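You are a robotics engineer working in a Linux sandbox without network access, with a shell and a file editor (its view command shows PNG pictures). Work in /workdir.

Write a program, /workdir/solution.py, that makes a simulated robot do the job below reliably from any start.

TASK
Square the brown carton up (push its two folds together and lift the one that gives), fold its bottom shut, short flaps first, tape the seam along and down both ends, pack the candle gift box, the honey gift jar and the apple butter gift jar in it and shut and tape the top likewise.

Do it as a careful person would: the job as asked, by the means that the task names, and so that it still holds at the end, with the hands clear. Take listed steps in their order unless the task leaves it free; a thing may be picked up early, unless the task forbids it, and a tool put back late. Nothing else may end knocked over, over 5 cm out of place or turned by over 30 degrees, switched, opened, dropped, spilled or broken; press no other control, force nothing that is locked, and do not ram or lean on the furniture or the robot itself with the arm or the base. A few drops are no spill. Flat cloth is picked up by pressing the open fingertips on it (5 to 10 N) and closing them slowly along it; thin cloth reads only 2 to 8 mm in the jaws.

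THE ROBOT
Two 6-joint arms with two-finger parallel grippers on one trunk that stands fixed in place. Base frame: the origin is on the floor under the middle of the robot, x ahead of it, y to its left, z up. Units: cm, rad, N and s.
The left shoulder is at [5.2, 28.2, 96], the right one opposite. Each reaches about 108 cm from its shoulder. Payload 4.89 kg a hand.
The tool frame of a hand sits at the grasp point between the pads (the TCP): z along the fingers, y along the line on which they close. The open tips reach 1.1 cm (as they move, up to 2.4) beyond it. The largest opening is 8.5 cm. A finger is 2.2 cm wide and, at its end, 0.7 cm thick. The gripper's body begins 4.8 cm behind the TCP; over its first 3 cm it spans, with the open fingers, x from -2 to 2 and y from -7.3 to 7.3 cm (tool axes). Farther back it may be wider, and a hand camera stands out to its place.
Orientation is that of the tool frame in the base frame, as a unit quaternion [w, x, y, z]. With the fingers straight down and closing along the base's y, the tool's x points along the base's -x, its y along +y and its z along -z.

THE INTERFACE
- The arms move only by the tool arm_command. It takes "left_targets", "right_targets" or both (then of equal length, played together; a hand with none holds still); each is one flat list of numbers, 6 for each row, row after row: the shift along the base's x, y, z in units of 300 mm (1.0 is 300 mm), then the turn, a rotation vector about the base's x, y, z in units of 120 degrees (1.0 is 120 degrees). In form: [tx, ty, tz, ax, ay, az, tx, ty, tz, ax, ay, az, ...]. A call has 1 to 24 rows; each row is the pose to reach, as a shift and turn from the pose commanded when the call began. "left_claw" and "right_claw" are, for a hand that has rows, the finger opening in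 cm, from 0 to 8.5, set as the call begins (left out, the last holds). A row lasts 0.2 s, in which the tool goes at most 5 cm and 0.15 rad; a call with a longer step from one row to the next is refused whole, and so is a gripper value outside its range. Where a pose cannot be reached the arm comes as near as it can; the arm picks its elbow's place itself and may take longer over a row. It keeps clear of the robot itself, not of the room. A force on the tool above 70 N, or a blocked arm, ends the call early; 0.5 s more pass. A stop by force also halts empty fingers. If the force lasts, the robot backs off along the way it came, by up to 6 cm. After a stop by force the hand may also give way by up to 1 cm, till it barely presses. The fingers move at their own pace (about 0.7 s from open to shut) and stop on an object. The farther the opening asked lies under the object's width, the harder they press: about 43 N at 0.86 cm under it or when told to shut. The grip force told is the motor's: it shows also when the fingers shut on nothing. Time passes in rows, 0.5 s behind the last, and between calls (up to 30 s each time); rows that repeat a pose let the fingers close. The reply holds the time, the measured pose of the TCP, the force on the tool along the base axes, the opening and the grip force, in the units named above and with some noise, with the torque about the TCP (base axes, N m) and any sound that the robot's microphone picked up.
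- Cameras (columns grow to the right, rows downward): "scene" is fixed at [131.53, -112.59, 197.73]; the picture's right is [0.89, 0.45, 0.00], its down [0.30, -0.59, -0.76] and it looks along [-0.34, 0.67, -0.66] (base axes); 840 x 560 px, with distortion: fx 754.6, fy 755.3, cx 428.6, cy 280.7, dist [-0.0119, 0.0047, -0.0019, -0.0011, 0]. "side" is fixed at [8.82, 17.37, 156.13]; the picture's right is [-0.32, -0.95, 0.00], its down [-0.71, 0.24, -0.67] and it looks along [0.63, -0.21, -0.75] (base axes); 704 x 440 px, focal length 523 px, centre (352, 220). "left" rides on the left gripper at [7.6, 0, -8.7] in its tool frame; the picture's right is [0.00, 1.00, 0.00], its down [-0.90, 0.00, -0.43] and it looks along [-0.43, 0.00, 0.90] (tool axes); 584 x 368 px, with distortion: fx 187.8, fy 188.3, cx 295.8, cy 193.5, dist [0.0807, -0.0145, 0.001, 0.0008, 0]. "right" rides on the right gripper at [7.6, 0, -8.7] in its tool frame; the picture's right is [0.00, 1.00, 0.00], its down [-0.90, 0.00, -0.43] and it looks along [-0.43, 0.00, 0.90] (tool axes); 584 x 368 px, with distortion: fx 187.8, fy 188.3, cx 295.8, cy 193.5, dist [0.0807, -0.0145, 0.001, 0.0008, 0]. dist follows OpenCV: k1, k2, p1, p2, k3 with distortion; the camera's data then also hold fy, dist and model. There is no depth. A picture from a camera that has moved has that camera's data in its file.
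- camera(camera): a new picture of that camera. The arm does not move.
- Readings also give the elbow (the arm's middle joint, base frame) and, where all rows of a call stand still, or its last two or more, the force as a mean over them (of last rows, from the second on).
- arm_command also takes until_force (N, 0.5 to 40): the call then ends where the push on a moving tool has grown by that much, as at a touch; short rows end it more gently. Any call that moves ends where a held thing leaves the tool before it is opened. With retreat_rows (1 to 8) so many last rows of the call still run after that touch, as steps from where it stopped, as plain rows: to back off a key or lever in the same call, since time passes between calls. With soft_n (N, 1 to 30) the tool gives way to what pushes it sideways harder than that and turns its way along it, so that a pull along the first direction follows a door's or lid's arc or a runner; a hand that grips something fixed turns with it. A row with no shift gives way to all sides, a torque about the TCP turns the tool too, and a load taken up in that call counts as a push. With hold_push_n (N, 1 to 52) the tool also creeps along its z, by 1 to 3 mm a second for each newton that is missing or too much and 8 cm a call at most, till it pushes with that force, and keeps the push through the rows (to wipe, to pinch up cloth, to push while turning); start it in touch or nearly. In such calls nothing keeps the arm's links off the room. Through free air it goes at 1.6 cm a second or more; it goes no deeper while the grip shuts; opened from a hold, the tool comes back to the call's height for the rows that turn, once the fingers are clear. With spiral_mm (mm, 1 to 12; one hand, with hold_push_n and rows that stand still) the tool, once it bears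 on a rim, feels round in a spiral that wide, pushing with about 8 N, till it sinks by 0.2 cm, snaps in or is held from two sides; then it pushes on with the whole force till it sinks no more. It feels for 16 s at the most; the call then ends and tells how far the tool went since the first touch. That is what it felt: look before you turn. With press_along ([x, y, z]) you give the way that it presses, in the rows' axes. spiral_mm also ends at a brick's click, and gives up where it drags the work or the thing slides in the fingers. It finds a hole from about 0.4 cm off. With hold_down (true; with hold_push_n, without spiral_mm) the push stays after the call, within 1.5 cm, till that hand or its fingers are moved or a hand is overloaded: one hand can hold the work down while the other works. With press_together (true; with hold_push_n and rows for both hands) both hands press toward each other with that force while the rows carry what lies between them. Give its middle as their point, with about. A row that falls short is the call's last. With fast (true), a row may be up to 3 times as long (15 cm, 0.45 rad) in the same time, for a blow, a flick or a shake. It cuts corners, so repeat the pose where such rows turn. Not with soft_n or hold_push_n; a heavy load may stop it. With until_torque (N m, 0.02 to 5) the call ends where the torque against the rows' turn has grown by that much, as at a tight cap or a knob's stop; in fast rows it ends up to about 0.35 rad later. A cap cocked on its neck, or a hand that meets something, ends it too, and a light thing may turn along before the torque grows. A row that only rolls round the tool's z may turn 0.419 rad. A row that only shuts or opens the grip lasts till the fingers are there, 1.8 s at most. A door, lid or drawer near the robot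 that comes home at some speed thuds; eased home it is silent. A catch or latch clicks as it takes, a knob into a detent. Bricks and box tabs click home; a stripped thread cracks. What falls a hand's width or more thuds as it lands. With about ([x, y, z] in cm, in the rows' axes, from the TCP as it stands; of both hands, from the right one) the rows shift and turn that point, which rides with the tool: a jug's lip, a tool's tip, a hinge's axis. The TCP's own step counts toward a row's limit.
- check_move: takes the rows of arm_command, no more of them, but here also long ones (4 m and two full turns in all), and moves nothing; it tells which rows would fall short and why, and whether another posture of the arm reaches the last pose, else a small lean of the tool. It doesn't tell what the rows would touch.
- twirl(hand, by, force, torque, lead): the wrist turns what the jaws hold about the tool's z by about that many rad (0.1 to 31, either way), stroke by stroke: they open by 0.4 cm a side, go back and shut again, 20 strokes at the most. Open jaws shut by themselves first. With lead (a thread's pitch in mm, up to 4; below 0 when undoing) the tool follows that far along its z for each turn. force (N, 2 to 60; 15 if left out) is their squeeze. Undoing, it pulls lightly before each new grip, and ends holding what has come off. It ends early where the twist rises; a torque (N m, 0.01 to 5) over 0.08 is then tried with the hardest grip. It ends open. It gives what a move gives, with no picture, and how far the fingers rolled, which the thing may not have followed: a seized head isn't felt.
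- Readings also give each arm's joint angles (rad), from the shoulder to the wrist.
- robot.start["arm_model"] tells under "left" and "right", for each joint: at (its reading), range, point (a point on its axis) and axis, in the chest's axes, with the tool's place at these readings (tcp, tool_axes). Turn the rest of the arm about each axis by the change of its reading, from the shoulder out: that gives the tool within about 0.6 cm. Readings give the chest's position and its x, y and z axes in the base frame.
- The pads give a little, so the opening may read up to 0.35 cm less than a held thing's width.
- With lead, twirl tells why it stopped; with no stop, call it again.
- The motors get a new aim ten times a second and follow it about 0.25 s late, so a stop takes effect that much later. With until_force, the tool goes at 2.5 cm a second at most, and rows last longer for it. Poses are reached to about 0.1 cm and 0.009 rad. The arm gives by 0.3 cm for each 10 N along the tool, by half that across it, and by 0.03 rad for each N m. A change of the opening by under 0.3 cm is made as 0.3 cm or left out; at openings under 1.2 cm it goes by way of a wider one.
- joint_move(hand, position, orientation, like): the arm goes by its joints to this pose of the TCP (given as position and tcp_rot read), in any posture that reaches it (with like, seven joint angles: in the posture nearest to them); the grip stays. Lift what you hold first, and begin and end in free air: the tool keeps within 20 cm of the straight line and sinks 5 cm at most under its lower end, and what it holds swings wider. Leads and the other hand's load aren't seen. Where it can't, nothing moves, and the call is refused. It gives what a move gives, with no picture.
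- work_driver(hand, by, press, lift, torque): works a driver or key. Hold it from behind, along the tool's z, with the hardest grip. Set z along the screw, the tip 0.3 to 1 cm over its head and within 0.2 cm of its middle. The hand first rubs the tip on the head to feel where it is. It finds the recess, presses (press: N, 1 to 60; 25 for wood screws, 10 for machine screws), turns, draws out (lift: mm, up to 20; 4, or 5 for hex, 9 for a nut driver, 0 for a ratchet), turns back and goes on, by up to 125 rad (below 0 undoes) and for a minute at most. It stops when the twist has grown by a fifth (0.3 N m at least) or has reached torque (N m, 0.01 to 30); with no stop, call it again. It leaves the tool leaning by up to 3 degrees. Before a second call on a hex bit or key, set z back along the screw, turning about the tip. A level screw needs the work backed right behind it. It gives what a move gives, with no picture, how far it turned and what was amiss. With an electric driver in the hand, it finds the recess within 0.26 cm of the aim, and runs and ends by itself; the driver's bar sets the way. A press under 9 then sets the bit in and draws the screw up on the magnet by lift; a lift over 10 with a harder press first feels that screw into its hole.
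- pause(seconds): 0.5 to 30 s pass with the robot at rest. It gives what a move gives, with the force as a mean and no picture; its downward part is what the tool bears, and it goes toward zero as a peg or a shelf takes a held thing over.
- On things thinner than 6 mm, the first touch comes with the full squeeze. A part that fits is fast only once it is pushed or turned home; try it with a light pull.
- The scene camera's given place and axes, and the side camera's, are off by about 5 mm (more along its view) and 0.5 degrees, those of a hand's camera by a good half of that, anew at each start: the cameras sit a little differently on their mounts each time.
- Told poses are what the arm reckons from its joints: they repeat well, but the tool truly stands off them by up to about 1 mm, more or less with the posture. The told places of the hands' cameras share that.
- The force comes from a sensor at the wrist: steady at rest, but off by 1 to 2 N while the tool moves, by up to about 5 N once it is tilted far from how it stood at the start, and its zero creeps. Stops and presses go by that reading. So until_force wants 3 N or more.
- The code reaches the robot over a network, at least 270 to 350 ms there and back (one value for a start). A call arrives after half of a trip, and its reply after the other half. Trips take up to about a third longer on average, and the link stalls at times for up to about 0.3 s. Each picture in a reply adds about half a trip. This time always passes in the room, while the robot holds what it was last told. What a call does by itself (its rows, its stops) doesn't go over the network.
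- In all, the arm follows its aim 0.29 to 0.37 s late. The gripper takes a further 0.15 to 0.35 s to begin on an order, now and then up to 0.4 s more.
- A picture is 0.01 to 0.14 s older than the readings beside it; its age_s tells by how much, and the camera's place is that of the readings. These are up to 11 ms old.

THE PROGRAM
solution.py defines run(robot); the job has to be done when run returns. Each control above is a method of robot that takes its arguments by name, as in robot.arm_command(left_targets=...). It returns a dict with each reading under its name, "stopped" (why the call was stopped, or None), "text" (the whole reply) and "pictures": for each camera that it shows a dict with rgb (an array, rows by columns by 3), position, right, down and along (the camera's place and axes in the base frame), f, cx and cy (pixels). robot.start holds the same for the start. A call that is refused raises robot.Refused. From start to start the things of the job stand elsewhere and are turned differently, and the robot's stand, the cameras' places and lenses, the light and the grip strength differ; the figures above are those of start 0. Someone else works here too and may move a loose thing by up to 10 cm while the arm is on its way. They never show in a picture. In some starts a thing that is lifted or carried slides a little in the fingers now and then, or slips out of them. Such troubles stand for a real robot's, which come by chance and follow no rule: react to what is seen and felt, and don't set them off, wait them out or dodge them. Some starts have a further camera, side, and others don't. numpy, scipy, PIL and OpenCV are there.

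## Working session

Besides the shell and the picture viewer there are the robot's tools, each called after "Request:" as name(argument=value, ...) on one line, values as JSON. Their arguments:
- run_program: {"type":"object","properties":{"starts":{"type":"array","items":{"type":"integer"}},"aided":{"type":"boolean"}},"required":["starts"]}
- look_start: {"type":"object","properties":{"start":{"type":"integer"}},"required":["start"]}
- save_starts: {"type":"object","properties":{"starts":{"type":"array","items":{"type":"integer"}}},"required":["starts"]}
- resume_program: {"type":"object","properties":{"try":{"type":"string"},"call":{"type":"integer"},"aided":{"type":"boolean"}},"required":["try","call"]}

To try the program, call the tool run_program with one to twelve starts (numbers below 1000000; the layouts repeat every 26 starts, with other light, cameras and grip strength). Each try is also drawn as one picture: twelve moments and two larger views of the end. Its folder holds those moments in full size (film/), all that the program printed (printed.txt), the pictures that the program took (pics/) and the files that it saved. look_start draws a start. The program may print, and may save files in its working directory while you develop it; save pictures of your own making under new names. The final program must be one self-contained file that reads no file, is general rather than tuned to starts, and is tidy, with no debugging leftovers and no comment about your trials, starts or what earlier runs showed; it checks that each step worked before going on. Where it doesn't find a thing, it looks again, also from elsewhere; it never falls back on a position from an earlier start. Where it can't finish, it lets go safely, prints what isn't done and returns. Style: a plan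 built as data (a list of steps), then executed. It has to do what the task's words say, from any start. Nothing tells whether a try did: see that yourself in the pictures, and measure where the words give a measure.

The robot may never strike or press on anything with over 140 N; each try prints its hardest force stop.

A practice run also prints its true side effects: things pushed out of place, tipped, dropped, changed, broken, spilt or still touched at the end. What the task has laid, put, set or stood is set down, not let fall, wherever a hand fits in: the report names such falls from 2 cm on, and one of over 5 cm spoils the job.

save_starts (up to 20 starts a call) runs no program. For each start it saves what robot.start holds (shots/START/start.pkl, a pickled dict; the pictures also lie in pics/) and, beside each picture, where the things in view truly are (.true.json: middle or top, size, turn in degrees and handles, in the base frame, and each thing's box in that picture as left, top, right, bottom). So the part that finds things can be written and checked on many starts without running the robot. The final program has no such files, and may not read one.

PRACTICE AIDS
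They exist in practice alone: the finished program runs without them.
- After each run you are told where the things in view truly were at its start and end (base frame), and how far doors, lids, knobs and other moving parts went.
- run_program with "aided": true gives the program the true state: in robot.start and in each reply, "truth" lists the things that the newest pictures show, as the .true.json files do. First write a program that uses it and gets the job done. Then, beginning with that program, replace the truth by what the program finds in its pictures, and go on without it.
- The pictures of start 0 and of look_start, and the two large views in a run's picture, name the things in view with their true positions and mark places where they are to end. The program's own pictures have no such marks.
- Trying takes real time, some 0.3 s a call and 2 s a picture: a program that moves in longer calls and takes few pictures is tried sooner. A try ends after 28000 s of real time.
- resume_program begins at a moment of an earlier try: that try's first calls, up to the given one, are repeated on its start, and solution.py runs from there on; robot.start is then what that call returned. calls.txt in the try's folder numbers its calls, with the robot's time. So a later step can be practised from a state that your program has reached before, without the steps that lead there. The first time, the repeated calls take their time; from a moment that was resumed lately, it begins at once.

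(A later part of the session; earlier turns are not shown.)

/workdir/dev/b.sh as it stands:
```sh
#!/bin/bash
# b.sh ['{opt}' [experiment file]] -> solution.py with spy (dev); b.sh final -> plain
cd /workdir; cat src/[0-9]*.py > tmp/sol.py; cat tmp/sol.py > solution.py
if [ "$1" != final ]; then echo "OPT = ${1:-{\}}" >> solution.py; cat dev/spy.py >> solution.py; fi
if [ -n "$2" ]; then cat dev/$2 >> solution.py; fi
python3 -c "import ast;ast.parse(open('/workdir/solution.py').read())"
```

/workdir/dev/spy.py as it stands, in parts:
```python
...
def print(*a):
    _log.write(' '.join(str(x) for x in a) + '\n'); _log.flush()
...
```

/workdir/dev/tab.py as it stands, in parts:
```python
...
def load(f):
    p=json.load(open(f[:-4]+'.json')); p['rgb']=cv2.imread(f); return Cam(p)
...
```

```bash
cd /workdir; cat src/8b_gun.py
```

```text
# ---------------------------------------------------------------- handling the tape gun

def over_grip(grip, distance=9.0):
    """The pose from which the fingers come over the handle."""
    return moved(grip, grip.R @ (GUN_GRIP.R[2] * distance - (0, 0, 3)))


def tipping_poses(spot):
    """Shut fingertips coming down beside the hub of a gun on edge, then pushing it on and upward, as it tilts."""
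    points = [spot.at(ROLL[0], v, z) for v, z in ((8, 19), (8, 8.3), (4, 8.3), (0, 10.4), (-5, 10.4))]
    for tilt in range(0, 51, 5):
        R = leaning(outward('right', points[1]), tilt)
        poses = [Pose(point - R[:, 2] * tip_reach(0), R) for point in points]
        if room('right', *poses) > 2.5:
            break
    return poses


def flipping_poses(spot):
    """The hand on the end of the handle: raising it until the gun hangs, and, rolled over, laying it down again."""
    up = [Pose(spot.at(u, 0, z), camera_over(leaning(spot.u, tilt)))
          for u, z, tilt in ((-3, 3.3, 45), (-1, 14, 45), (9, 31, 50))]
    down = [Pose(spot.at(u, 0, z), leaning(spot.u, tilt))
            for u, z, tilt in ((9, 31, 50), (11, 29.5, 62), (3, 20, 50), (-1.5, 12, 40), (-3, 3.6, 30))]
    return up, down


def gun_stations(kind, spot):
    """What the right hand has to reach in order to take the gun, or to right it, where it lies."""
    if kind in (GUN, GUN_ON_NOSE):
        grip = gun_grip_pose(kind, spot)
        return [Station({'right': pose}) for pose in (grip, over_grip(grip))]
    if kind is GUN_PLATE_UP:
        up, down = flipping_poses(spot)
        swung = [(0, beside, 18, 6.0) for beside in (-14, 14)]
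        stations = [Station({'right': pose}) for pose in (up[0], up[-1], down[1], down[-1])]
        return stations + [Station({'right': down[0]}, swung)]
    return [Station({'right': pose}) for pose in tipping_poses(spot)[1::3]]


def drag_points(kind, spot):
    """Points on top of the gun by which to drag it: the end of the handle, the roll, its near rim, the roller."""
    if kind in (GUN_ON_EDGE, GUN_ON_NOSE):
        return [vec(-4, 0, 3.2) if kind is GUN_ON_EDGE else vec(ROLL[0] + 1, 0, 11.3)]
    mirror = vec(1, 1 if kind is GUN else -1, 1)
    roll = ROLL * mirror + UP * 5.3
    rim = roll - 4.5 * spot.axes @ outward('right', spot.world(roll))
    return [vec(-5, 0, 4.6), roll, rim, ROLLER * mirror + UP * 5.8]


def dragged(spot, point, way, length):
    """Where the gun comes to lie when a point of it is drawn along a heading."""
    lever, yaw = 0.8 * (point[:2] - (11, 0)), spot.yaw
    for _ in range(length):
        yaw += math.degrees((lever[0] * sin(way - yaw) - lever[1] * cos(way - yaw)) / (25 + lever @ lever))
    return Spot(*(spot.world(point) + heading(way) * length)[:2], yaw).step(*-point[:2])


def slid_grip(slide):
    """The hand in the gun's frame after the roll has shifted by slide[:3] and the gun has pitched about it."""
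    R = spin(vec(0, 1, 0), 5 * slide[3])
    return Pose(ROLL + R @ (GUN_GRIP.p - ROLL) - slide[:3], R @ GUN_GRIP.R)


class TapeGun:
    """Fetches the tape gun with the right hand however it lies, follows it in the fingers, and puts it back."""
    AROUND = ('table', GUN.name)

    def __init__(self, arms, eyes, planner):
        self.arms, self.eyes, self.planner, self.bench = arms, eyes, planner, planner.bench
        self.home, self.grip, self.first_sight, self.slide = None, GUN_GRIP, np.zeros(4), np.zeros(4)

    def look(self):
        return self.eyes.inspect(lambda match: self.eyes.look_over('right', match.spot.at(9), 33), *GUNS)

    def clearance(self, spot):
        """The room that a gun lying at this spot has to the table's edge and to other things."""
        to_edge = self.planner.support(spot.step(8), 12, 3)
        return min(to_edge, self.bench.headroom(carpet(spot.step(9), 16, 6), self.AROUND))

    def ease(self, kind, spot):
        """The room that there is to take or right the gun at a spot."""
        ease = self.planner.margins(gun_stations(kind, spot), self.AROUND).min()
        if kind is GUN_ON_EDGE:
            landing = spot.step(0, -9)
            return min(ease, self.clearance(landing) + 3, FINGER_REACH - norm((landing.world(ROLL) - SHOULDER)[:2]))
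        return ease

    def finger_on(self, point):
        """Shut fingertips on a point, as upright and as far beyond it as they can reach."""
        choices = []
        for beyond, tilt, turn in itertools.product((0.5, 0.1, -0.3), range(20, 71, 3), (-9, 9, -14, 14)):
            way = spin(UP, turn) @ outward('right', point)
            pose = touching(point + way * (1.1 * cos(tilt) + beyond), UP, camera_over(leaning(way, tilt)), 0)
            choices.append((min(room('right', pose), 1.2) + 0.5 * beyond, pose))
        return max(choices, key=lambda choice: choice[0])[1]

    def best_drag(self, kind, spot):
        """The fingers' pose, the shift and the spot after it, for the drag that helps most, if there is any."""
        def finger_room(pose):
            return self.planner.margins([Station({'right': pose})], self.AROUND)[0]

        choices = []
        for rank, point in enumerate(drag_points(kind, spot)):
            finger = self.finger_on(spot.world(point))
            if finger_room(finger) <= 0.1:
                continue
            roll = joints('right', finger)[0][5]
            for way, length in itertools.product(range(0, 360, 15), (4, 8, 13, 19)):
                after, shift = dragged(spot, point, way, length), heading(way) * length
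                if abs(joints('right', moved(finger, shift))[0][5] - roll) > math.pi:
                    continue
                lack = (min(self.clearance(after) - 3, 0) + min(finger_room(moved(finger, shift)) - 0.5, 0)
                        + min(self.clearance(dragged(spot, point, way, length // 2)) - min(self.clearance(spot), 0), 0))
                worth = min(self.ease(kind, after), 4) + 3 * lack - 0.05 * length - 0.3 * rank
                choices.append((worth, finger, shift, after))
        return max(choices, key=lambda choice: choice[0], default=())[1:]

    def drag(self, kind, spot):
        best = self.best_drag(kind, spot)
        if not best:
            raise Trouble('the tape gun is out of reach')
        finger, shift, after = best
        self.arms.travel({'right': moved(finger, UP * 4 - finger.R[:, 2] * 4)}, {'right': 0})
        self.arms.move({'right': moved(finger, UP * 2)}, step=1.5)
        if self.arms.feel('right', -UP * 4, force=6)[2] > finger.p[2] - 1.5:
            self.arms.shift('right', -UP * 0.4)
            self.arms.shift('right', shift, step=0.6)
            self.eyes.expect(kind, after)
        self.arms.shift('right', UP * 6 - finger.R[:, 2] * 2, step=1.5)

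    def tip(self, spot):
        """Pushes a gun that stands on edge over onto its side plate."""
        above, beside, *through = tipping_poses(spot)
        self.arms.travel({'right': above}, {'right': 0})
        self.arms.approach({'right': beside})
        self.arms.move(*({'right': pose} for pose in through), step=0.5, until=12)
        self.arms.shift('right', UP * 8)
        self.eyes.expect(GUN, spot.step(0, -9))

    def look_closely(self, kind):
        def look(match):
            return self.eyes.look_from({'right': over_grip(gun_grip_pose(kind, match.spot))})

        return self.eyes.inspect(look, kind, tolerance=2.0).spot

    def close_on(self, kind, grip, opening, load):
        self.arms.travel({'right': over_grip(grip)}, {'right': 6})
        self.arms.move({'right': over_grip(grip, 4)})
        self.arms.approach({'right': grip})
        self.arms.grip('right', kind, opening, 2.2, load)

    def flip(self):
        """Turns over a gun that lies plate up. Held lightly by the end of its handle, it pivots in the fingers."""
        spot = self.look_closely(GUN_PLATE_UP)
        up, down = flipping_poses(spot)
        self.close_on(GUN_PLATE_UP, up[0], 1.7, ())
        try:
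            self.arms.move(*({'right': pose} for pose in up[1:]), step=1.0, turn=0.05)
            self.arms.swing('right', down[0], 1.7, turn=0.08)
            self.arms.move(*({'right': pose} for pose in down[1:]), step=0.7, turn=0.05)
        finally:
            self.arms.release('right', 6)
        self.arms.shift('right', UP * 8 - spot.u * 4)
        self.eyes.expect(GUN, spot)

    def make_ready(self, needed=1.0):
        """Rights the gun and drags it until the hand has the needed room at its handle. Tells how it lies then."""
        for _ in range(12):
            kind, spot = self.look()[:2]
            ease = self.ease(kind, spot)
            if kind in (GUN, GUN_ON_NOSE) and ease > needed:
                return kind
            self.arms.travel({'left': aside('left')})
            if kind is GUN_PLATE_UP and ease > 1.0:
                self.flip()
            elif kind in (GUN_ON_EDGE, GUN_ON_NOSE) and self.ease(GUN_ON_EDGE, spot) > 1.0:
                self.tip(spot)
            else:
                self.drag(kind, spot)
        raise Trouble('the tape gun does not come to lie where it can be taken')

    def sight(self):
        """How the gun sits in the fingers by the hand's camera, in the terms of slid_grip."""
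        hand, view = self.arms.pose('right'), self.eyes.take('right')[0]
        parts = (HUB, TAPE._replace(look='held tape'), HANDLE._replace(points=np.maximum(HANDLE.points, (2, -9, -9))))

        def misfit(slide):
            grip = slid_grip(slide)
            shape = [Part(part.look, hand.p + (part.points - grip.p) @ grip.R @ hand.R.T) for part in parts]
            return -sum(float((mask * votes).sum()) for mask, votes in view.outline(shape))

        slide = np.zeros(4)
        for size in (1.0, 0.3):
            options = {'initial_simplex': slide + size * np.eye(5, 4, -1), 'xatol': 0.01, 'fatol': 1.0}
            slide = minimize(misfit, slide, method='Nelder-Mead', options=options).x
        return slide

    def follow(self):
        """Takes note if the gun has slid in the fingers. Tells whether they still hold it well enough for work."""
        slide = self.sight() - self.first_sight
        if np.abs(slide - self.slide).max() > 0.4:
            before, after = slid_grip(self.slide), slid_grip(slide)
            self.slide, self.grip = slide, Pose(self.grip.p + after.p - before.p, after.R)
            self.arms.load['right'] = gun_load(self.grip)
        along, beside, high = self.grip.p - GUN_GRIP.p
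        return -4.5 < along < 2 and abs(beside) < 0.8 and abs(high) < 1.0 and abs(5 * slide[3]) < 12

    def take(self):
        kind = self.make_ready()
        spot = self.look_closely(kind) if kind is GUN else self.eyes.spot(kind)
        self.close_on(GUN, gun_grip_pose(kind, spot), 0, gun_load(GUN_GRIP))
        self.grip, self.first_sight, self.slide = GUN_GRIP, self.sight(), np.zeros(4)
        if not self.home or kind is GUN and not self.in_the_way():
            self.home = spot
        self.arms.shift('right', UP * 4, step=1.5)

    def put_back(self):
        arms = self.arms
        if arms.held['right'] is GUN:
            arms.travel({'right': moved(gun_grip_pose(GUN, self.home, self.grip), UP * 5)})
            self.follow()
            grip = gun_grip_pose(GUN, self.home, self.grip)
            arms.move({'right': moved(grip, UP * 2.5)}, step=1.0)
            arms.feel('right', -UP * 4.5, force=3.5)
            arms.release('right', 6)
            arms.shift('right', UP * 6 - grip.R[:, 2] * 4)
            self.eyes.expect(GUN, self.home)

    def in_the_way(self):
        return np.linalg.norm((extent(self.eyes.known[GUN.name]) - self.planner.work.p)[:, :2], axis=1).min() < 27

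    def clear_away(self):
        """Finds the gun if it has slipped from the hand, and takes it away if it lies near the carton."""
        if self.eyes.astray(GUN):
            self.eyes.hunt(*GUNS)
        if self.home and self.in_the_way():
            self.take()
            self.put_back()

    def tidy(self):
        self.clear_away()
        if self.make_ready(-math.inf) is not GUN:
            self.take()
            self.put_back()


# ---------------------------------------------------------------- reaching a gun that lies too far away

def rake_grip(box):
    """The right hand low on the near end of the candle box, so that the box lengthens the fingers."""
    return Pose(box.at(-4.6, 0, 2.2), camera_over(leaning(box.u, 62)))


def pointing(place):
    """Heading away from the right shoulder, and a little aside, to keep the wrist off the end of its range."""
    return Spot(*place[:2], bearing(outward('right', place)) + 11)


def rake_pose(gun, gap=0.0):
    """The hand with the side of the box against the end of the gun's handle, and as far past it as the arm allows."""
    for beyond in np.arange(2.5, -0.6, -0.25):
        box = pointing(gun.at(-6.2, -1)).step(beyond - 6, -2.4 - gap)
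        grip, edge, dip = rake_grip(box), box.at(6), spin(box.v, 9)
        pose = Pose(edge + UP * 1.5 + dip @ (grip.p - edge), dip @ grip.R)
        if room('right', pose) > 0.2:
            break
    return pose


class Rake:
    """Swings the gun's handle toward the robot with the candle box, if the fingers alone cannot get at the gun."""

    def __init__(self, arms, eyes, planner, gifts, gun):
        self.arms, self.eyes, self.planner, self.gifts, self.gun = arms, eyes, planner, gifts, gun

    def needed(self, gun):
        return self.gun.ease(GUN, gun) <= 1 and not self.gun.best_drag(GUN, gun)

    def suits(self, box):
        stations = [Station({'right': moved(rake_grip(box), UP * height)}) for height in (0, 8)]
        return min(self.planner.margins(stations, without).min() - least
                   for without, least in (((CANDLES.name,), 0.1), (('table', CANDLES.name), 1.2))) > 0

    def take(self):
        """Lays the box so that it points away from the right shoulder, and takes it by its end. Tells the grip."""
        arms, gifts, width = self.arms, self.gifts, HANDLING[CANDLES.name].width
        gifts.recover(CANDLES)
        hand = gifts.hands_for(CANDLES)[0]
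        box = next(filter(self.suits, map(pointing, self.planner.parkings(CANDLES, hand, -math.inf))), None)
        if box is None:
            raise Trouble('there is no place to take the candle box by its end')
        gifts.pick(hand, CANDLES)
        gifts.put_on_table(hand, CANDLES, box.p, [box.yaw])
        arms.travel({'left': aside('left', 40)})
        seen = self.eyes.inspect_from('right', moved(rake_grip(box), UP * 8 - box.u * 4), CANDLES)
        grip = rake_grip(Spot(*seen.p[:2], box.yaw + wrap(seen.yaw - box.yaw, 180)))
        arms.approach({'right': grip})
        load = [(*(seen.at(u, 0, 1.6) - grip.p) @ grip.R, 3.0) for u in (-3, 3)]
        arms.grip('right', CANDLES, width - 0.45, width, load)
        arms.shift('right', UP * 8)
        return grip

    def swing(self, gun):
        track = [gun.step(11.7 + angle / 10, 0, -angle).step(-11) for angle in range(0, 46, 5)]
        self.arms.travel({'right': moved(rake_pose(gun, 1.5), UP * 7)})
        self.arms.approach({'right': rake_pose(gun, 1.5)})
        self.arms.move(*({'right': rake_pose(spot)} for spot in track), {'right': rake_pose(track[-1], 2)}, step=0.4)
        self.arms.shift('right', UP * 6)
        self.eyes.expect(GUN, track[-1])

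    def fetch(self):
        if self.needed(self.eyes.spot(GUN)) and self.needed(self.gun.look().spot):
            if room('right', rake_pose(self.eyes.spot(GUN), 1.5)) < 0:
                raise Trouble('the tape gun is out of reach')
            grip = self.take()
            try:
                self.swing(self.eyes.spot(GUN))
            finally:
                if self.arms.held['right']:
                    self.gifts.set_down('right', CANDLES, grip, 4)
            self.arms.lose('right', CANDLES)
            if self.needed(self.gun.look().spot):
                raise Trouble('the tape gun has not come within reach')
        self.gifts.clear_the_way()


# ---------------------------------------------------------------- taping

class Taper:
    """Lays a strip of tape over the carton's seam."""
    PRESS, HOLD, TAB, WAITING = 6.5, 17.0, 5.4, END + 13

    def __init__(self, arms, eyes, carton, gun):
        self.arms, self.eyes, self.carton, self.gun = arms, eyes, carton, gun

    def at(self, spot, *place):
        return {'right': roller_pose(spot, *place, self.gun.grip)}

    def check_hold(self):
        if not self.gun.follow():
            raise Slipped('the tape gun has slid too far in the fingers')

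    def gauge(self, spot):
        """Touches the table with the roller, to learn how far it stands from the hand."""
        self.arms.travel(self.at(spot, self.WAITING, 5, 90, 0, 0))
        self.check_hold()
        self.arms.move(self.at(spot, self.WAITING, 2, 90, 0, 0), step=1.5)
        early = self.arms.feel('right', -UP * 4, force=3.5)[2] - self.at(spot, self.WAITING, 0, 90, 0, 0)['right'].p[2]
        self.gun.grip = moved(self.gun.grip, vec(-early, 0, 0))
        self.arms.shift('right', UP * 3)

    def shut_flaps(self, spot, hinge):
        self.arms.travel({'left': moved(straddle(spot, hinge, 30)[0], UP * 5)}, {'left': 8.5})
        for angle in (30, 40, 47, 55, 65, 80, 90):
            pose, opening = straddle(spot, hinge, angle)
            self.arms.move({'left': pose}, step=0.4, claws={'left': opening})

    def hold_down(self):
        """Presses the left hand on the shut flaps, firmly enough that the roller cannot push the carton away."""
        for _ in range(5):
            missing = self.HOLD - self.arms.force('left')[2]
            if missing < 3:
                return
            self.arms.shift('left', -UP * min(0.03 * missing, 0.4), step=0.3)

    def roll(self, spot, track, facing, rest, press):
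        """Rolls along a face through (u, z, lean), adjusting the press to the force felt. Tells the last press."""
        normal = spot.u * cos(facing) + UP * sin(facing)
        for u, z, lean in track:
            self.arms.move(self.at(spot, u, z, facing, press, lean), step=0.6, turn=0.08)
            press = float(np.clip(press + 0.5 * (self.PRESS - (self.arms.force('right') - rest) @ normal), -10, 30))
        return press

    def up_far_end(self, spot, top):
        """Sets the tape on the far end and rolls it up onto the top. Tells the force of the hanging gun."""
        arms, at, low = self.arms, partial(self.at, spot), top - self.TAB
        arms.move(at(END + 2.5, low, 0, 0, 0), step=2.0)
        self.check_hold()
        arms.move(at(END + 2.5, low, 0, 0, 0))
        rest = arms.force('right')
        far = END + (arms.feel('right', -spot.u * 4.5, force=3) - at(END, low, 0, 0, 0)['right'].p) @ spot.u
        self.check_hold()
        self.hold_down()
        self.roll(spot, [(far, z, 0) for z in (low, low, top - 4.3, top - 2.5, top - 1)], 0, rest, self.PRESS)
        arms.move(*(at(far - 0.45 + 0.45 * cos(facing), top - 0.45 + 0.45 * sin(facing), facing, self.PRESS, 0)
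                    for facing in range(15, 91, 15)), step=0.25)
        return rest

    def along_seam(self, spot, top, rest):
        """Rolls along the top. Once the tape holds the flaps, the left hand makes room and pins the carton."""
        arms, pin = self.arms, pin_pose(spot, top)
        press = self.roll(spot, [(u, top, 0) for u in (10, 8.5, 6, 3)], 90, rest, self.PRESS + 3)
        arms.shift('left', UP * 3, step=0.5)
        arms.shift('left', spot.v * 10 - spot.u * 8 + UP * 3)
        arms.swing('left', moved(pin, spot.v * 6 - spot.u * 5 + UP * 4), 0)
        arms.move({'left': moved(pin, UP * 1.5)})
        arms.move({'left': moved(pin, -UP * 0.9)}, step=0.3)
        track = [(u, top, lean) for u, lean in ((0, 8), (-3, 17), (-6, 25), (-8.5, 31), (-10.6, 35))]
        self.roll(spot, track, 90, rest, press)

    def down_near_end(self, spot, top, rest):
        """Takes the roller round the near edge without a load, rolls down, and tilts the gun until its blade cuts."""
        arms, at, near = self.arms, partial(self.at, spot), -END - 0.25
        arms.move(*(at(near + 0.2 + 0.2 * cos(facing), top - 0.1 + 0.2 * sin(facing), facing, 0, lean)
                    for facing, lean in ((90, 38), (120, 44), (150, 50), (180, 56))), step=0.4)
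        for _ in range(5):
            arms.move(at(near, top - 1.1, 180, 0, 56), step=0.4)
            if (arms.force('right') - rest)[2] < 8:
                break
            near -= 0.35
            arms.move(at(near + 0.35, top, 180, 0, 56), at(near, top, 180, 0, 56), step=0.4)
        track = [(near + 0.45, top - down, 56) for down in (1.4, 1.4, 2.4, 3.5, 4.6, self.TAB)]
        press = self.roll(spot, track, 180, arms.force('right'), self.PRESS)
        arms.heard = ''
        for lean in (52, 48, 46, *range(44, 37, -1)):
            arms.move(at(*track[-1][:2], 180, press - 3, lean), step=0.4)
            if 'snap' in arms.heard:
                break
        arms.shift('right', -spot.u * (4 if 'snap' in arms.heard else 14), step=1.0)

    def lay_strip(self, kind, spot, hinge):
        arms, at, top = self.arms, partial(self.at, spot), hinge + 0.4
        self.gauge(spot)
        self.shut_flaps(spot, hinge)
        self.hold_down()
        rest = self.up_far_end(spot, top)
        self.along_seam(spot, top, rest)
        self.down_near_end(spot, top, rest)
        self.eyes.expect(kind, spot, (90, 90, 90, 90))
        arms.shift('left', UP * 4, step=1.0)
        arms.shift('left', spot.v * 12 + UP * 6)
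        arms.move(at(-END - 4, top + 5, 180, 0, 42), at(END + 4, top + 5, 90, 0, 0),
                  at(self.WAITING, top - 2, 90, 0, 0), at(self.WAITING, 5, 90, 0, 0), step=2.0)

    def look_by_left(self, kind):
        return self.eyes.inspect(lambda match: self.eyes.look_from({'left': watch_poses(match)['left']}), kind).spot

    def tape(self, kind, hinge):
        if self.eyes.astray(GUN):
            self.look_by_left(kind)
        self.gun.clear_away()
        spot = self.carton.settle(kind).spot
        if self.eyes.sees_tape(spot, hinge + 0.4):
            return
        self.gun.take()
        if not self.look_by_left(kind).near(spot, 1.5, 3):
            raise Trouble('the carton has moved')
        self.lay_strip(kind, spot, hinge)
        self.gun.put_back()
        if not self.eyes.sees_tape(self.carton.look(kind).spot, hinge + 0.4):
            raise Trouble('the tape does not run along the seam and down both ends')
```

View /workdir/tmp/bot.png

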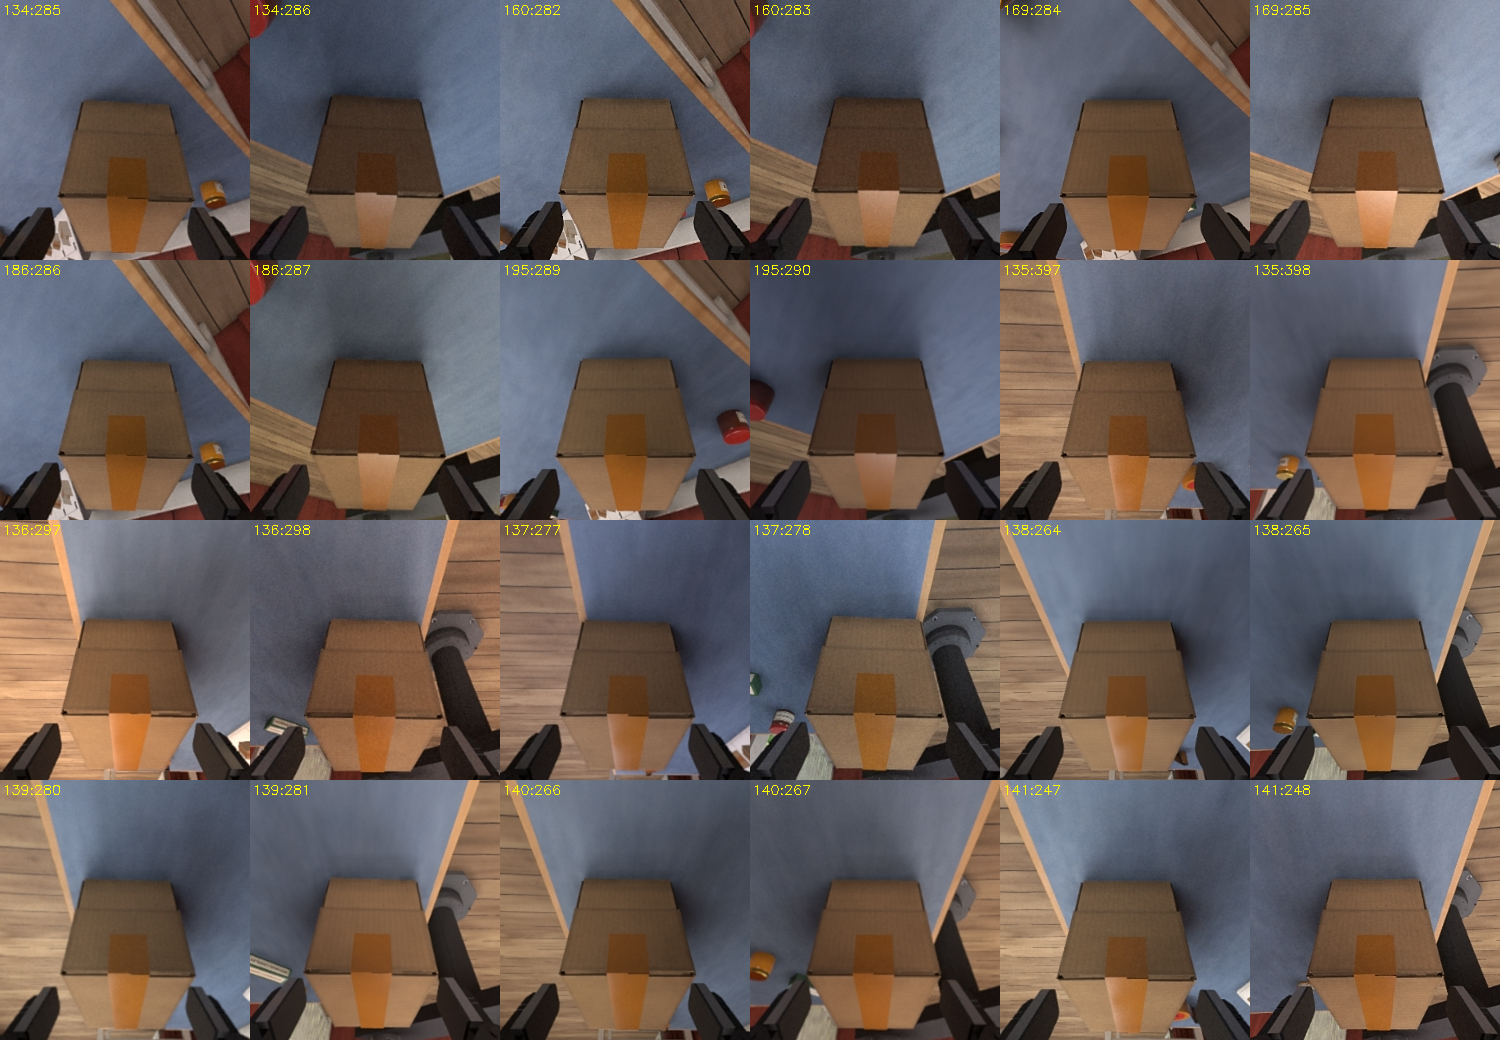

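View /workdir/tmp/top.png

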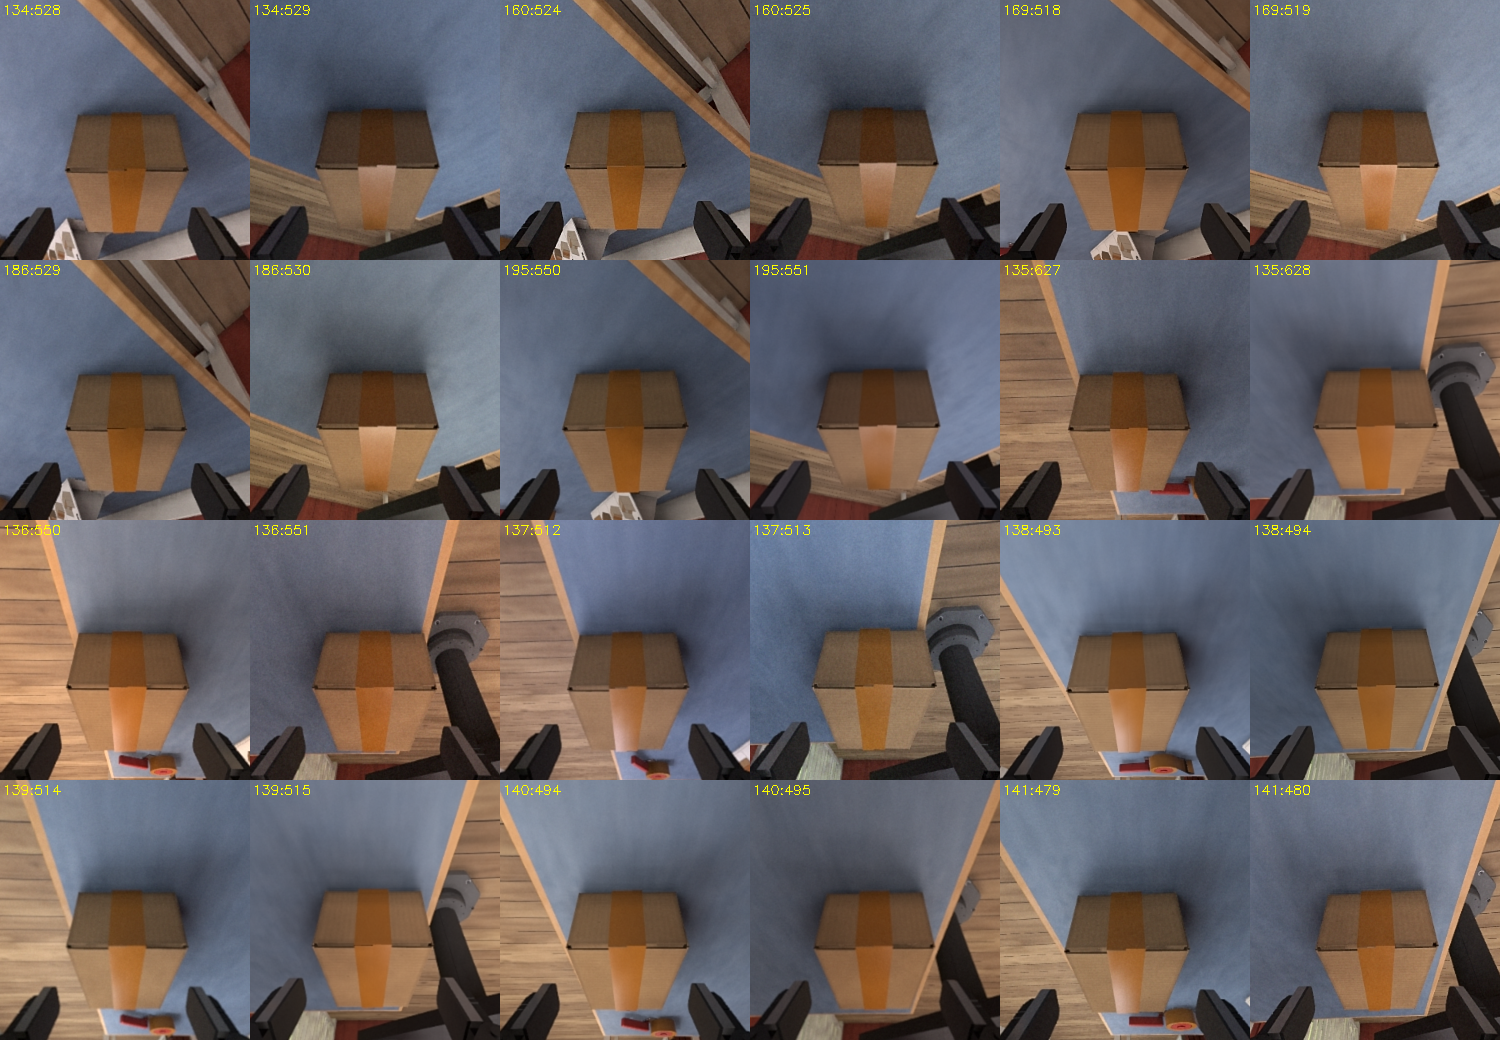

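View /workdir/tmp/in.png

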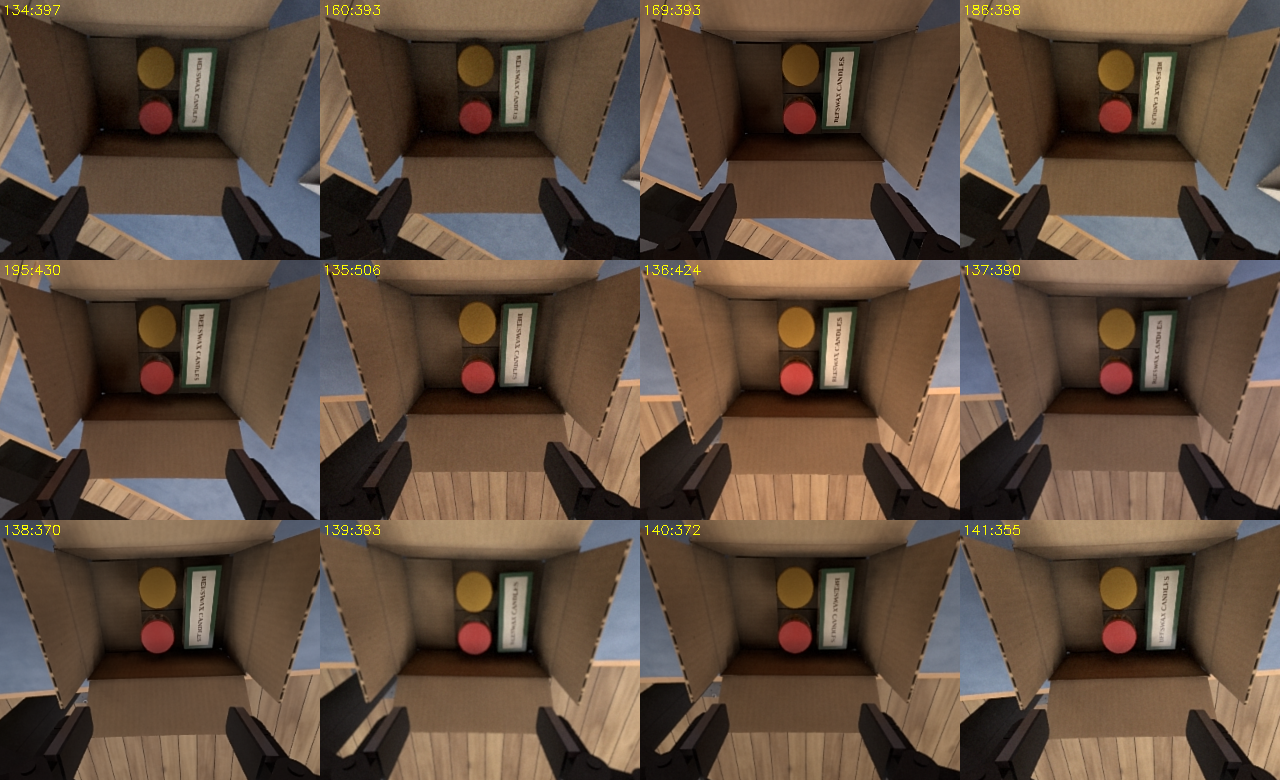

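View /workdir/runs/092_start135/film.png

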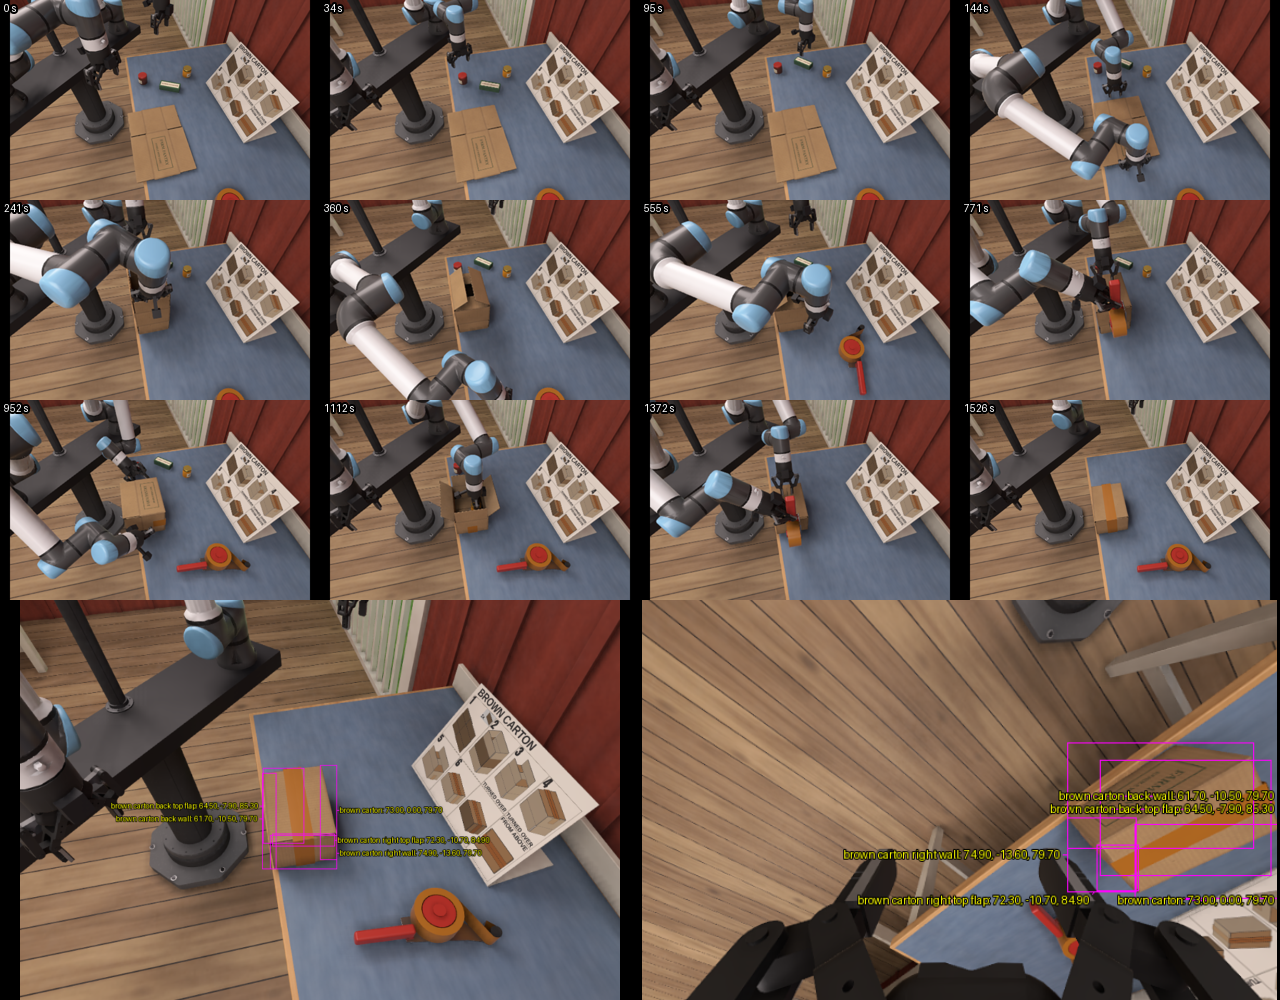

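```bash
cd /workdir; head -c 600 runs/092_start135/calls.txt; echo; awk '{print}' runs/092_start135/calls.txt | sed -n 150,290p | cut -c1-60 | paste - - - | cut -c1-190
```

```text
1 0.2 s camera
2 0.9 s camera
3 1.5 s camera
4 2.2 s camera
5 6.6 s arm_command
6 7.0 s camera
7 7.6 s camera
8 12.0 s arm_command
9 12.3 s camera
10 13.0 s camera
11 13.7 s camera
12 14.4 s camera
13 29.2 s arm_command
14 34.1 s arm_command
15 34.5 s camera
16 36.2 s arm_command
17 38.9 s arm_command
18 39.3 s camera
19 41.7 s arm_command
20 42.1 s camera
21 44.8 s arm_command
22 46.3 s arm_command
23 49.5 s arm_command
24 52.1 s arm_command
25 54.1 s arm_command
26 56.2 s arm_command
27 58.5 s arm_command
28 58.9 s camera
29 60.6 s arm_command
30 64.5 s arm_command
31 64.9 s camera
32 66.4 s
150 432.7 s arm_command	151 436.4 s arm_command	152 438.0 s arm_command
153 439.9 s arm_command	154 441.9 s arm_command	155 443.4 s arm_command
156 445.2 s arm_command	157 447.6 s arm_command	158 448.9 s arm_command
159 450.1 s arm_command	160 451.4 s arm_command	161 454.3 s arm_command
162 454.7 s camera	163 456.2 s arm_command	164 458.0 s arm_command
165 460.5 s arm_command	166 463.6 s arm_command	167 464.0 s camera
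168 468.0 s arm_command	169 468.4 s camera	170 471.8 s arm_command
171 472.2 s camera	172 472.8 s camera	173 473.5 s camera
174 480.4 s arm_command	175 480.8 s camera	176 481.5 s camera
177 486.9 s arm_command	178 487.4 s camera	179 490.1 s arm_command
180 490.4 s camera	181 496.7 s arm_command	182 499.0 s arm_command
183 504.5 s arm_command	184 510.3 s arm_command	185 512.2 s arm_command
186 513.8 s arm_command	187 517.1 s arm_command	188 517.5 s camera
189 520.4 s arm_command	190 520.8 s camera	191 523.2 s arm_command
192 523.6 s camera	193 526.1 s arm_command	194 526.5 s camera
195 528.4 s arm_command	196 534.6 s arm_command	197 535.8 s arm_command
198 537.7 s arm_command	199 540.6 s arm_command	200 541.9 s arm_command
201 546.5 s arm_command	202 549.4 s arm_command	203 555.3 s arm_command
204 560.6 s arm_command	205 561.0 s camera	206 561.7 s camera
207 567.1 s arm_command	208 567.5 s camera	209 570.1 s arm_command
210 570.5 s camera	211 573.1 s arm_command	212 573.5 s camera
213 576.0 s arm_command	214 576.4 s camera	215 581.5 s arm_command
216 587.5 s arm_command	217 588.8 s arm_command	218 590.7 s arm_command
219 593.6 s arm_command	220 594.9 s arm_command	221 599.9 s arm_command
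222 602.6 s arm_command	223 608.7 s arm_command	224 614.1 s arm_command
225 614.6 s camera	226 615.2 s camera	227 618.1 s arm_command
228 618.5 s camera	229 619.1 s camera	230 622.4 s arm_command
231 626.9 s arm_command	232 629.7 s arm_command	233 633.0 s arm_command
234 635.0 s arm_command	235 637.9 s arm_command	236 641.1 s arm_command
237 641.5 s camera	238 642.1 s camera	239 647.7 s arm_command
240 648.0 s camera	241 650.6 s arm_command	242 651.0 s camera
243 653.9 s arm_command	244 654.3 s camera	245 656.8 s arm_command
246 657.2 s camera	247 662.3 s arm_command	248 668.4 s arm_command
249 669.6 s arm_command	250 671.5 s arm_command	251 675.2 s arm_command
252 676.5 s arm_command	253 682.0 s arm_command	254 684.2 s arm_command
255 690.2 s arm_command	256 691.5 s arm_command	257 691.9 s camera
258 695.0 s arm_command	259 695.4 s camera	260 698.2 s arm_command
261 698.6 s camera	262 701.0 s arm_command	263 701.4 s camera
264 707.2 s arm_command	265 707.6 s camera	266 710.0 s arm_command
267 711.5 s arm_command	268 715.1 s arm_command	269 717.7 s arm_command
270 718.1 s camera	271 720.3 s arm_command	272 725.0 s arm_command
273 725.4 s camera	274 731.5 s arm_command	275 737.5 s arm_command
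276 740.0 s arm_command	277 740.4 s camera	278 742.3 s arm_command
279 745.2 s arm_command	280 746.7 s arm_command	281 749.9 s arm_command
282 753.6 s arm_command	283 755.1 s arm_command	284 757.1 s arm_command
285 759.0 s arm_command	286 760.5 s arm_command	287 762.3 s arm_command
288 764.0 s arm_command	289 765.3 s arm_command	290 766.6 s arm_command
```

```bash
cd /workdir; cat dev/spy.py | head -70
```

```text
# ======== development only
import json, traceback, time as _time, builtins
_log = open('log.txt', 'w')
def print(*a):
    _log.write(' '.join(str(x) for x in a) + '\n'); _log.flush()
TRUTH = {}; NOW = set(); CLOCK = [0, 0]
OPT = globals().get('OPT', {})
class Spy:
    def __init__(s, robot):
        s.r = robot; s.Refused = robot.Refused; s.start = dict(robot.start); s.note(robot.start)
        if OPT.get('noside', False): s.start['pictures'] = {k: v for k, v in s.start['pictures'].items() if k != 'side'}
        s.tl = open('truth.jsonl', 'w'); s.fl = open('forces.txt', 'w')
    def note(s, r):
        t = r.get('truth')
        if t:
            NOW.clear()
            for k in (t['things'] if isinstance(t, dict) else t): TRUTH[k['name']] = k; NOW.add(k['name'])
        CLOCK[0] = r.get('t', CLOCK[0])
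    def __getattr__(s, name):
        def call(**kw):
            CLOCK[1] += 1
            r = getattr(s.r, name)(**kw); s.note(r)
            if name == 'camera':
                s.tl.write(json.dumps([CLOCK[1], kw['camera'], r.get('truth')]) + '\n'); s.tl.flush()
            else:
                who = [f.name for f in traceback.extract_stack() if f.name not in ('call', 'play', 'move', 'run', 'attempt', '<module>', 'wrapped', 'shift')][-2:]
                s.fl.write('%d %.0f %s ' % (CLOCK[1], r['t'], '.'.join(who)) + ' '.join('%s %s F%s w%.1f g%.0f' % (h[0], np.round(JOB.planner.work.local(vec(*r[h + '_position'])) if JOB.planner.work else r[h + '_position'], 1), np.round((JOB.planner.work.axes if JOB.planner.work else np.eye(3)) @ r[h + '_contact_force']).astype(int), r[h + '_grip_width'], r[h + '_grip_force']) for h in HANDS) + ' ' + str(r['stopped'] or '')[:60] + ' '.join(re.findall(r'heard:.*', r['text'])) + '\n'); s.fl.flush()
                extra = [l for l in r['text'].split('\n') if 'out of reach' in l or 'thud' in l or 'snap' in l]
                if r['stopped'] and 'changed' not in r['stopped']: extra.append(r['stopped'])
                if r['stopped'] and 'left the tool' in r['stopped']: extra = ['SLIP z %.0f %.0f' % (r['left_position'][2] - 74, r['right_position'][2] - 74)] + extra[:-1]
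                if extra and extra != ['heard: snap']: print('   !!', CLOCK[1], '.'.join(who), [e[:110] for e in extra])
                big = max(norm(r[h + '_contact_force']) for h in HANDS)
                if big > 30 and 'open_up' not in who: print('   force', CLOCK[1], '.'.join(who), round(big))
            return r
        return call
def tflaps(side):
    return [round(TRUTH.get('brown carton %s %s flap' % (s, side), {}).get('now', -999)) for s in ('left', 'right', 'front', 'back')]
def carton_truth(kind):
    c = TRUTH.get('brown carton')
    if not c: return None
    sp = Spot(*c['centre'][:2], c['yaw'])
    if kind is FLAT: return sp.step(7.5)
    if kind is TUBE: return sp
    b = TRUTH.get('brown carton back wall'); l = TRUTH.get('brown carton left wall'); r = TRUTH.get('brown carton right wall')
    for a, bb, along in ((l, r, 0), (c, b, 90)):
        if a and bb and a['name'] in NOW and bb['name'] in NOW and not (along and kind is LYING):
            d = vec(*bb['centre']) - a['centre']
            return Spot(*((vec(*bb['centre']) + a['centre']) / 2)[:2], bearing(d) + along)
def err(m):
    t = None
    if m.kind.name == 'carton': t = carton_truth(m.kind)
    elif m.kind.name == GUN.name and 'red tape gun' in NOW:
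        g = TRUTH['red tape gun']; t = Spot(*g['handles'][0][:2], g['yaw'])
    elif m.kind.name in TRUTH: t = Spot(*TRUTH[m.kind.name]['centre'][:2], TRUTH[m.kind.name]['yaw'])
    e = '' if t is None else 'err %.1f %.1f %.0f' % (*m.spot.local(t.p)[:2], wrap(t.yaw - m.spot.yaw, 180) if m.kind.period else 0)
    if m.kind.name == GUN.name and t: e += ' tilt %s' % g.get('tilt')
    if 'gift' in m.kind.name and t: e += ' tilt %s' % TRUTH[m.kind.name].get('tilt')
    if m.kind is TUBE: e += ' wall %s' % TRUTH.get('brown carton right wall', {}).get('now')
    if m.kind is BOTTOM_UP or m.kind is UPRIGHT: e += ' %s' % tflaps('bottom' if m.kind is BOTTOM_UP else 'top')
    return e
KN = {id(FLAT): 'flat', id(TUBE): 'tube', id(LYING): 'lying', id(BOTTOM_UP): 'botup', id(UPRIGHT): 'upright', id(GUN): 'gun', id(GUN_PLATE_UP): 'gun-plate', id(GUN_ON_EDGE): 'gun-edge', id(GUN_ON_NOSE): 'gun-nose'}
def show(m): return '%s %.1f %.1f %.0f %s s%.2f%s %s' % (KN.get(id(m.kind), m.kind.name[:6] + ('-lying' if 'jar' in m.kind.name and m.kind.period else '')), *m.spot.p[:2], wrap(m.spot.yaw), [round(x) for x in m.extras] or '', m.score, '' if m.sound else '!', err(m))
_keep = Eyes.keep
def keep(s, m):
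    if m.sound: print('   see', CLOCK[1], show(m))
    _keep(s, m)
Eyes.keep = keep
_seek = Eyes.seek
```

```bash
cd /workdir; sed -n 70,140p dev/spy.py; cd tmp; python3 - <<'E'
from sol import *
import json,glob,os
d='/workdir/runs/092_start135/pics/'
for f in sorted(glob.glob(d+'*right.json'),key=lambda f:int(os.path.basename(f).split('_')[0])):
    n=int(os.path.basename(f).split('_')[0])
    if 180<n<330: print(n,np.round(json.load(open(f))['position']),end='; ')
E
```

```text
_seek = Eyes.seek
def seek(s, views, *kinds):
    ok = _seek(s, views, *kinds)
    if not ok or len(s.known) == 5: print('   seek', CLOCK[1], kinds[0].name, ok)
    return ok
Eyes.seek = seek
_follow = TapeGun.follow
def follow(s):
    ok = _follow(s)
    if s.slide.any() or not ok: print('   hold', CLOCK[1], (s.grip.p - GUN_GRIP.p).round(1), 'pitch %.1f' % (5 * s.slide[3]), ok)
    return ok
TapeGun.follow = follow
for _n in ('drag', 'tip', 'flip'):
    def _w(name, f):
        def wrapped(s, *a):
            print('   do', CLOCK[1], name); return f(s, *a)
        setattr(TapeGun, name, wrapped)
    _w(_n, getattr(TapeGun, _n))
_choose = Planner.choose
def choose(s):
    try: _choose(s)
    finally: print('   square %.0f %.0f %.0f m%.1f work %.0f %.0f %.0f m%.1f' % (*s.square.p[:2], s.square.yaw, s.squaring_margins(s.square).min(), *s.work.p[:2], s.work.yaw, s.making_margins(s.work).min()))
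Planner.choose = choose
_attempt = Job.attempt
def attempt(s, step):
    print('==', step.what, 'call', CLOCK[1], 't %.0f' % CLOCK[0])
    if OPT.get('until') == step.what: return False
    return _attempt(s, step)
Job.attempt = attempt
_init = Job.__init__
def init(s, robot):
    global JOB
    JOB = s; _init(s, robot)
Job.__init__ = init
_run = run
def run(robot):
    try: _run(Spy(robot))
    except Exception: print(traceback.format_exc()[-700:])
import pickle, glob
def _kinds(): return [k for k in globals().values() if isinstance(k, Kind)]
def _sp(s): return s and (s.p[0], s.p[1], s.yaw)
def _ps(t): return t and Spot(*t)
def dump(j, what):
    ks = _kinds(); p = j.planner
    pickle.dump(dict(what=what, bench={k: v for k, v in j.bench.__dict__.items() if k != 'roofs'}, known={n: (([k is m.kind for k in ks] + [k.name == n for k in ks]).index(True) % len(ks), _sp(m.spot), m.extras) for n, m in j.eyes.known.items()},
                     plan=(_sp(p.square), _sp(p.work), p.busy), home=_sp(j.gun.home), origin=_sp(getattr(j.gun, 'origin', None))), open('state_%d.pkl' % CLOCK[1], 'wb'))
def restore(j):
    t, c = OPT['resume']; ks = _kinds()
    c0, f = max((n, f) for f in glob.glob('/workdir/runs/%s*/state_*.pkl' % t) for n in [int(f.split('_')[-1][:-4])] if n <= OPT.get('state', c))
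    d = pickle.load(open(f, 'rb'))
    j.bench.__dict__.update(d['bench']); CLOCK[1] = c
    for n, (k, s, e) in d['known'].items(): j.eyes.known[n] = Match(ks[k], _ps(s), e, 0, False)
    j.planner.square, j.planner.work, j.planner.busy = _ps(d['plan'][0]), _ps(d['plan'][1]), d['plan'][2]
    j.gun.home = _ps(d['home'])
    if OPT.get('dropped'): j.gun.home = j.gun.home or j.eyes.spot(GUN); j.bench.note(GUN.name, None); j.arms.lost[GUN.name] = 'right', Spot(*j.arms.aim['right'].p[:2]).p
    return d['what']
_attempt2 = Job.attempt
def attempt2(s, step):
    if OPT.get('resume'):
        if 'what' not in OPT: OPT['what'] = restore(s)
        if step.what != OPT['what']: return True
        del OPT['resume']
        if 'experiment' in globals(): experiment(s); return False
    dump(s, step.what)
    return _attempt2(s, step)
Job.attempt = attempt2
_inside = Gifts.look_inside
def inside(s, *a):
    off = _inside(s, *a); print('   in carton', CLOCK[1], off if off is None else (s.planner.work.axes @ off).round(1)); return off
Gifts.look_inside = inside
198 [ 71. -26. 108.]; 205 [ 62. -20. 124.]; 207 [ 75. -18. 116.]; 212 [ 88. -26. 108.]; 214 [ 82. -29. 114.]; 216 [ 87. -29. 104.]; 225 [ 79. -23. 112.]; 227 [ 89. -23. 103.]; 229 [ 83. -20. 112.]; 232 [ 91. -19. 101.]; 245 [ 87. -26. 107.]; 247 [ 84. -20. 112.]; 249 [ 91. -19. 101.]; 251 [ 82. -14. 113.]; 253 [ 89. -13. 101.]; 266 [ 87. -26. 108.]; 270 [ 81. -20. 108.]; 279 [ 87. -26. 108.]; 281 [ 82. -14. 112.]; 283 [ 89. -13. 101.]; 286 [ 80. -15. 112.]; 288 [ 87. -13. 101.]; 300 [ 77. -17. 112.]; 302 [ 87. -15. 103.]; 304 [ 80. -17. 112.]; 306 [ 87. -16. 101.]; 308 [100. -19. 100.]; 313 [101. -18.  89.]; 321 [ 79. -33. 101.]; 
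```

```bash
cd /workdir; dev/b.sh '{}'; echo built
```

```text
built
```

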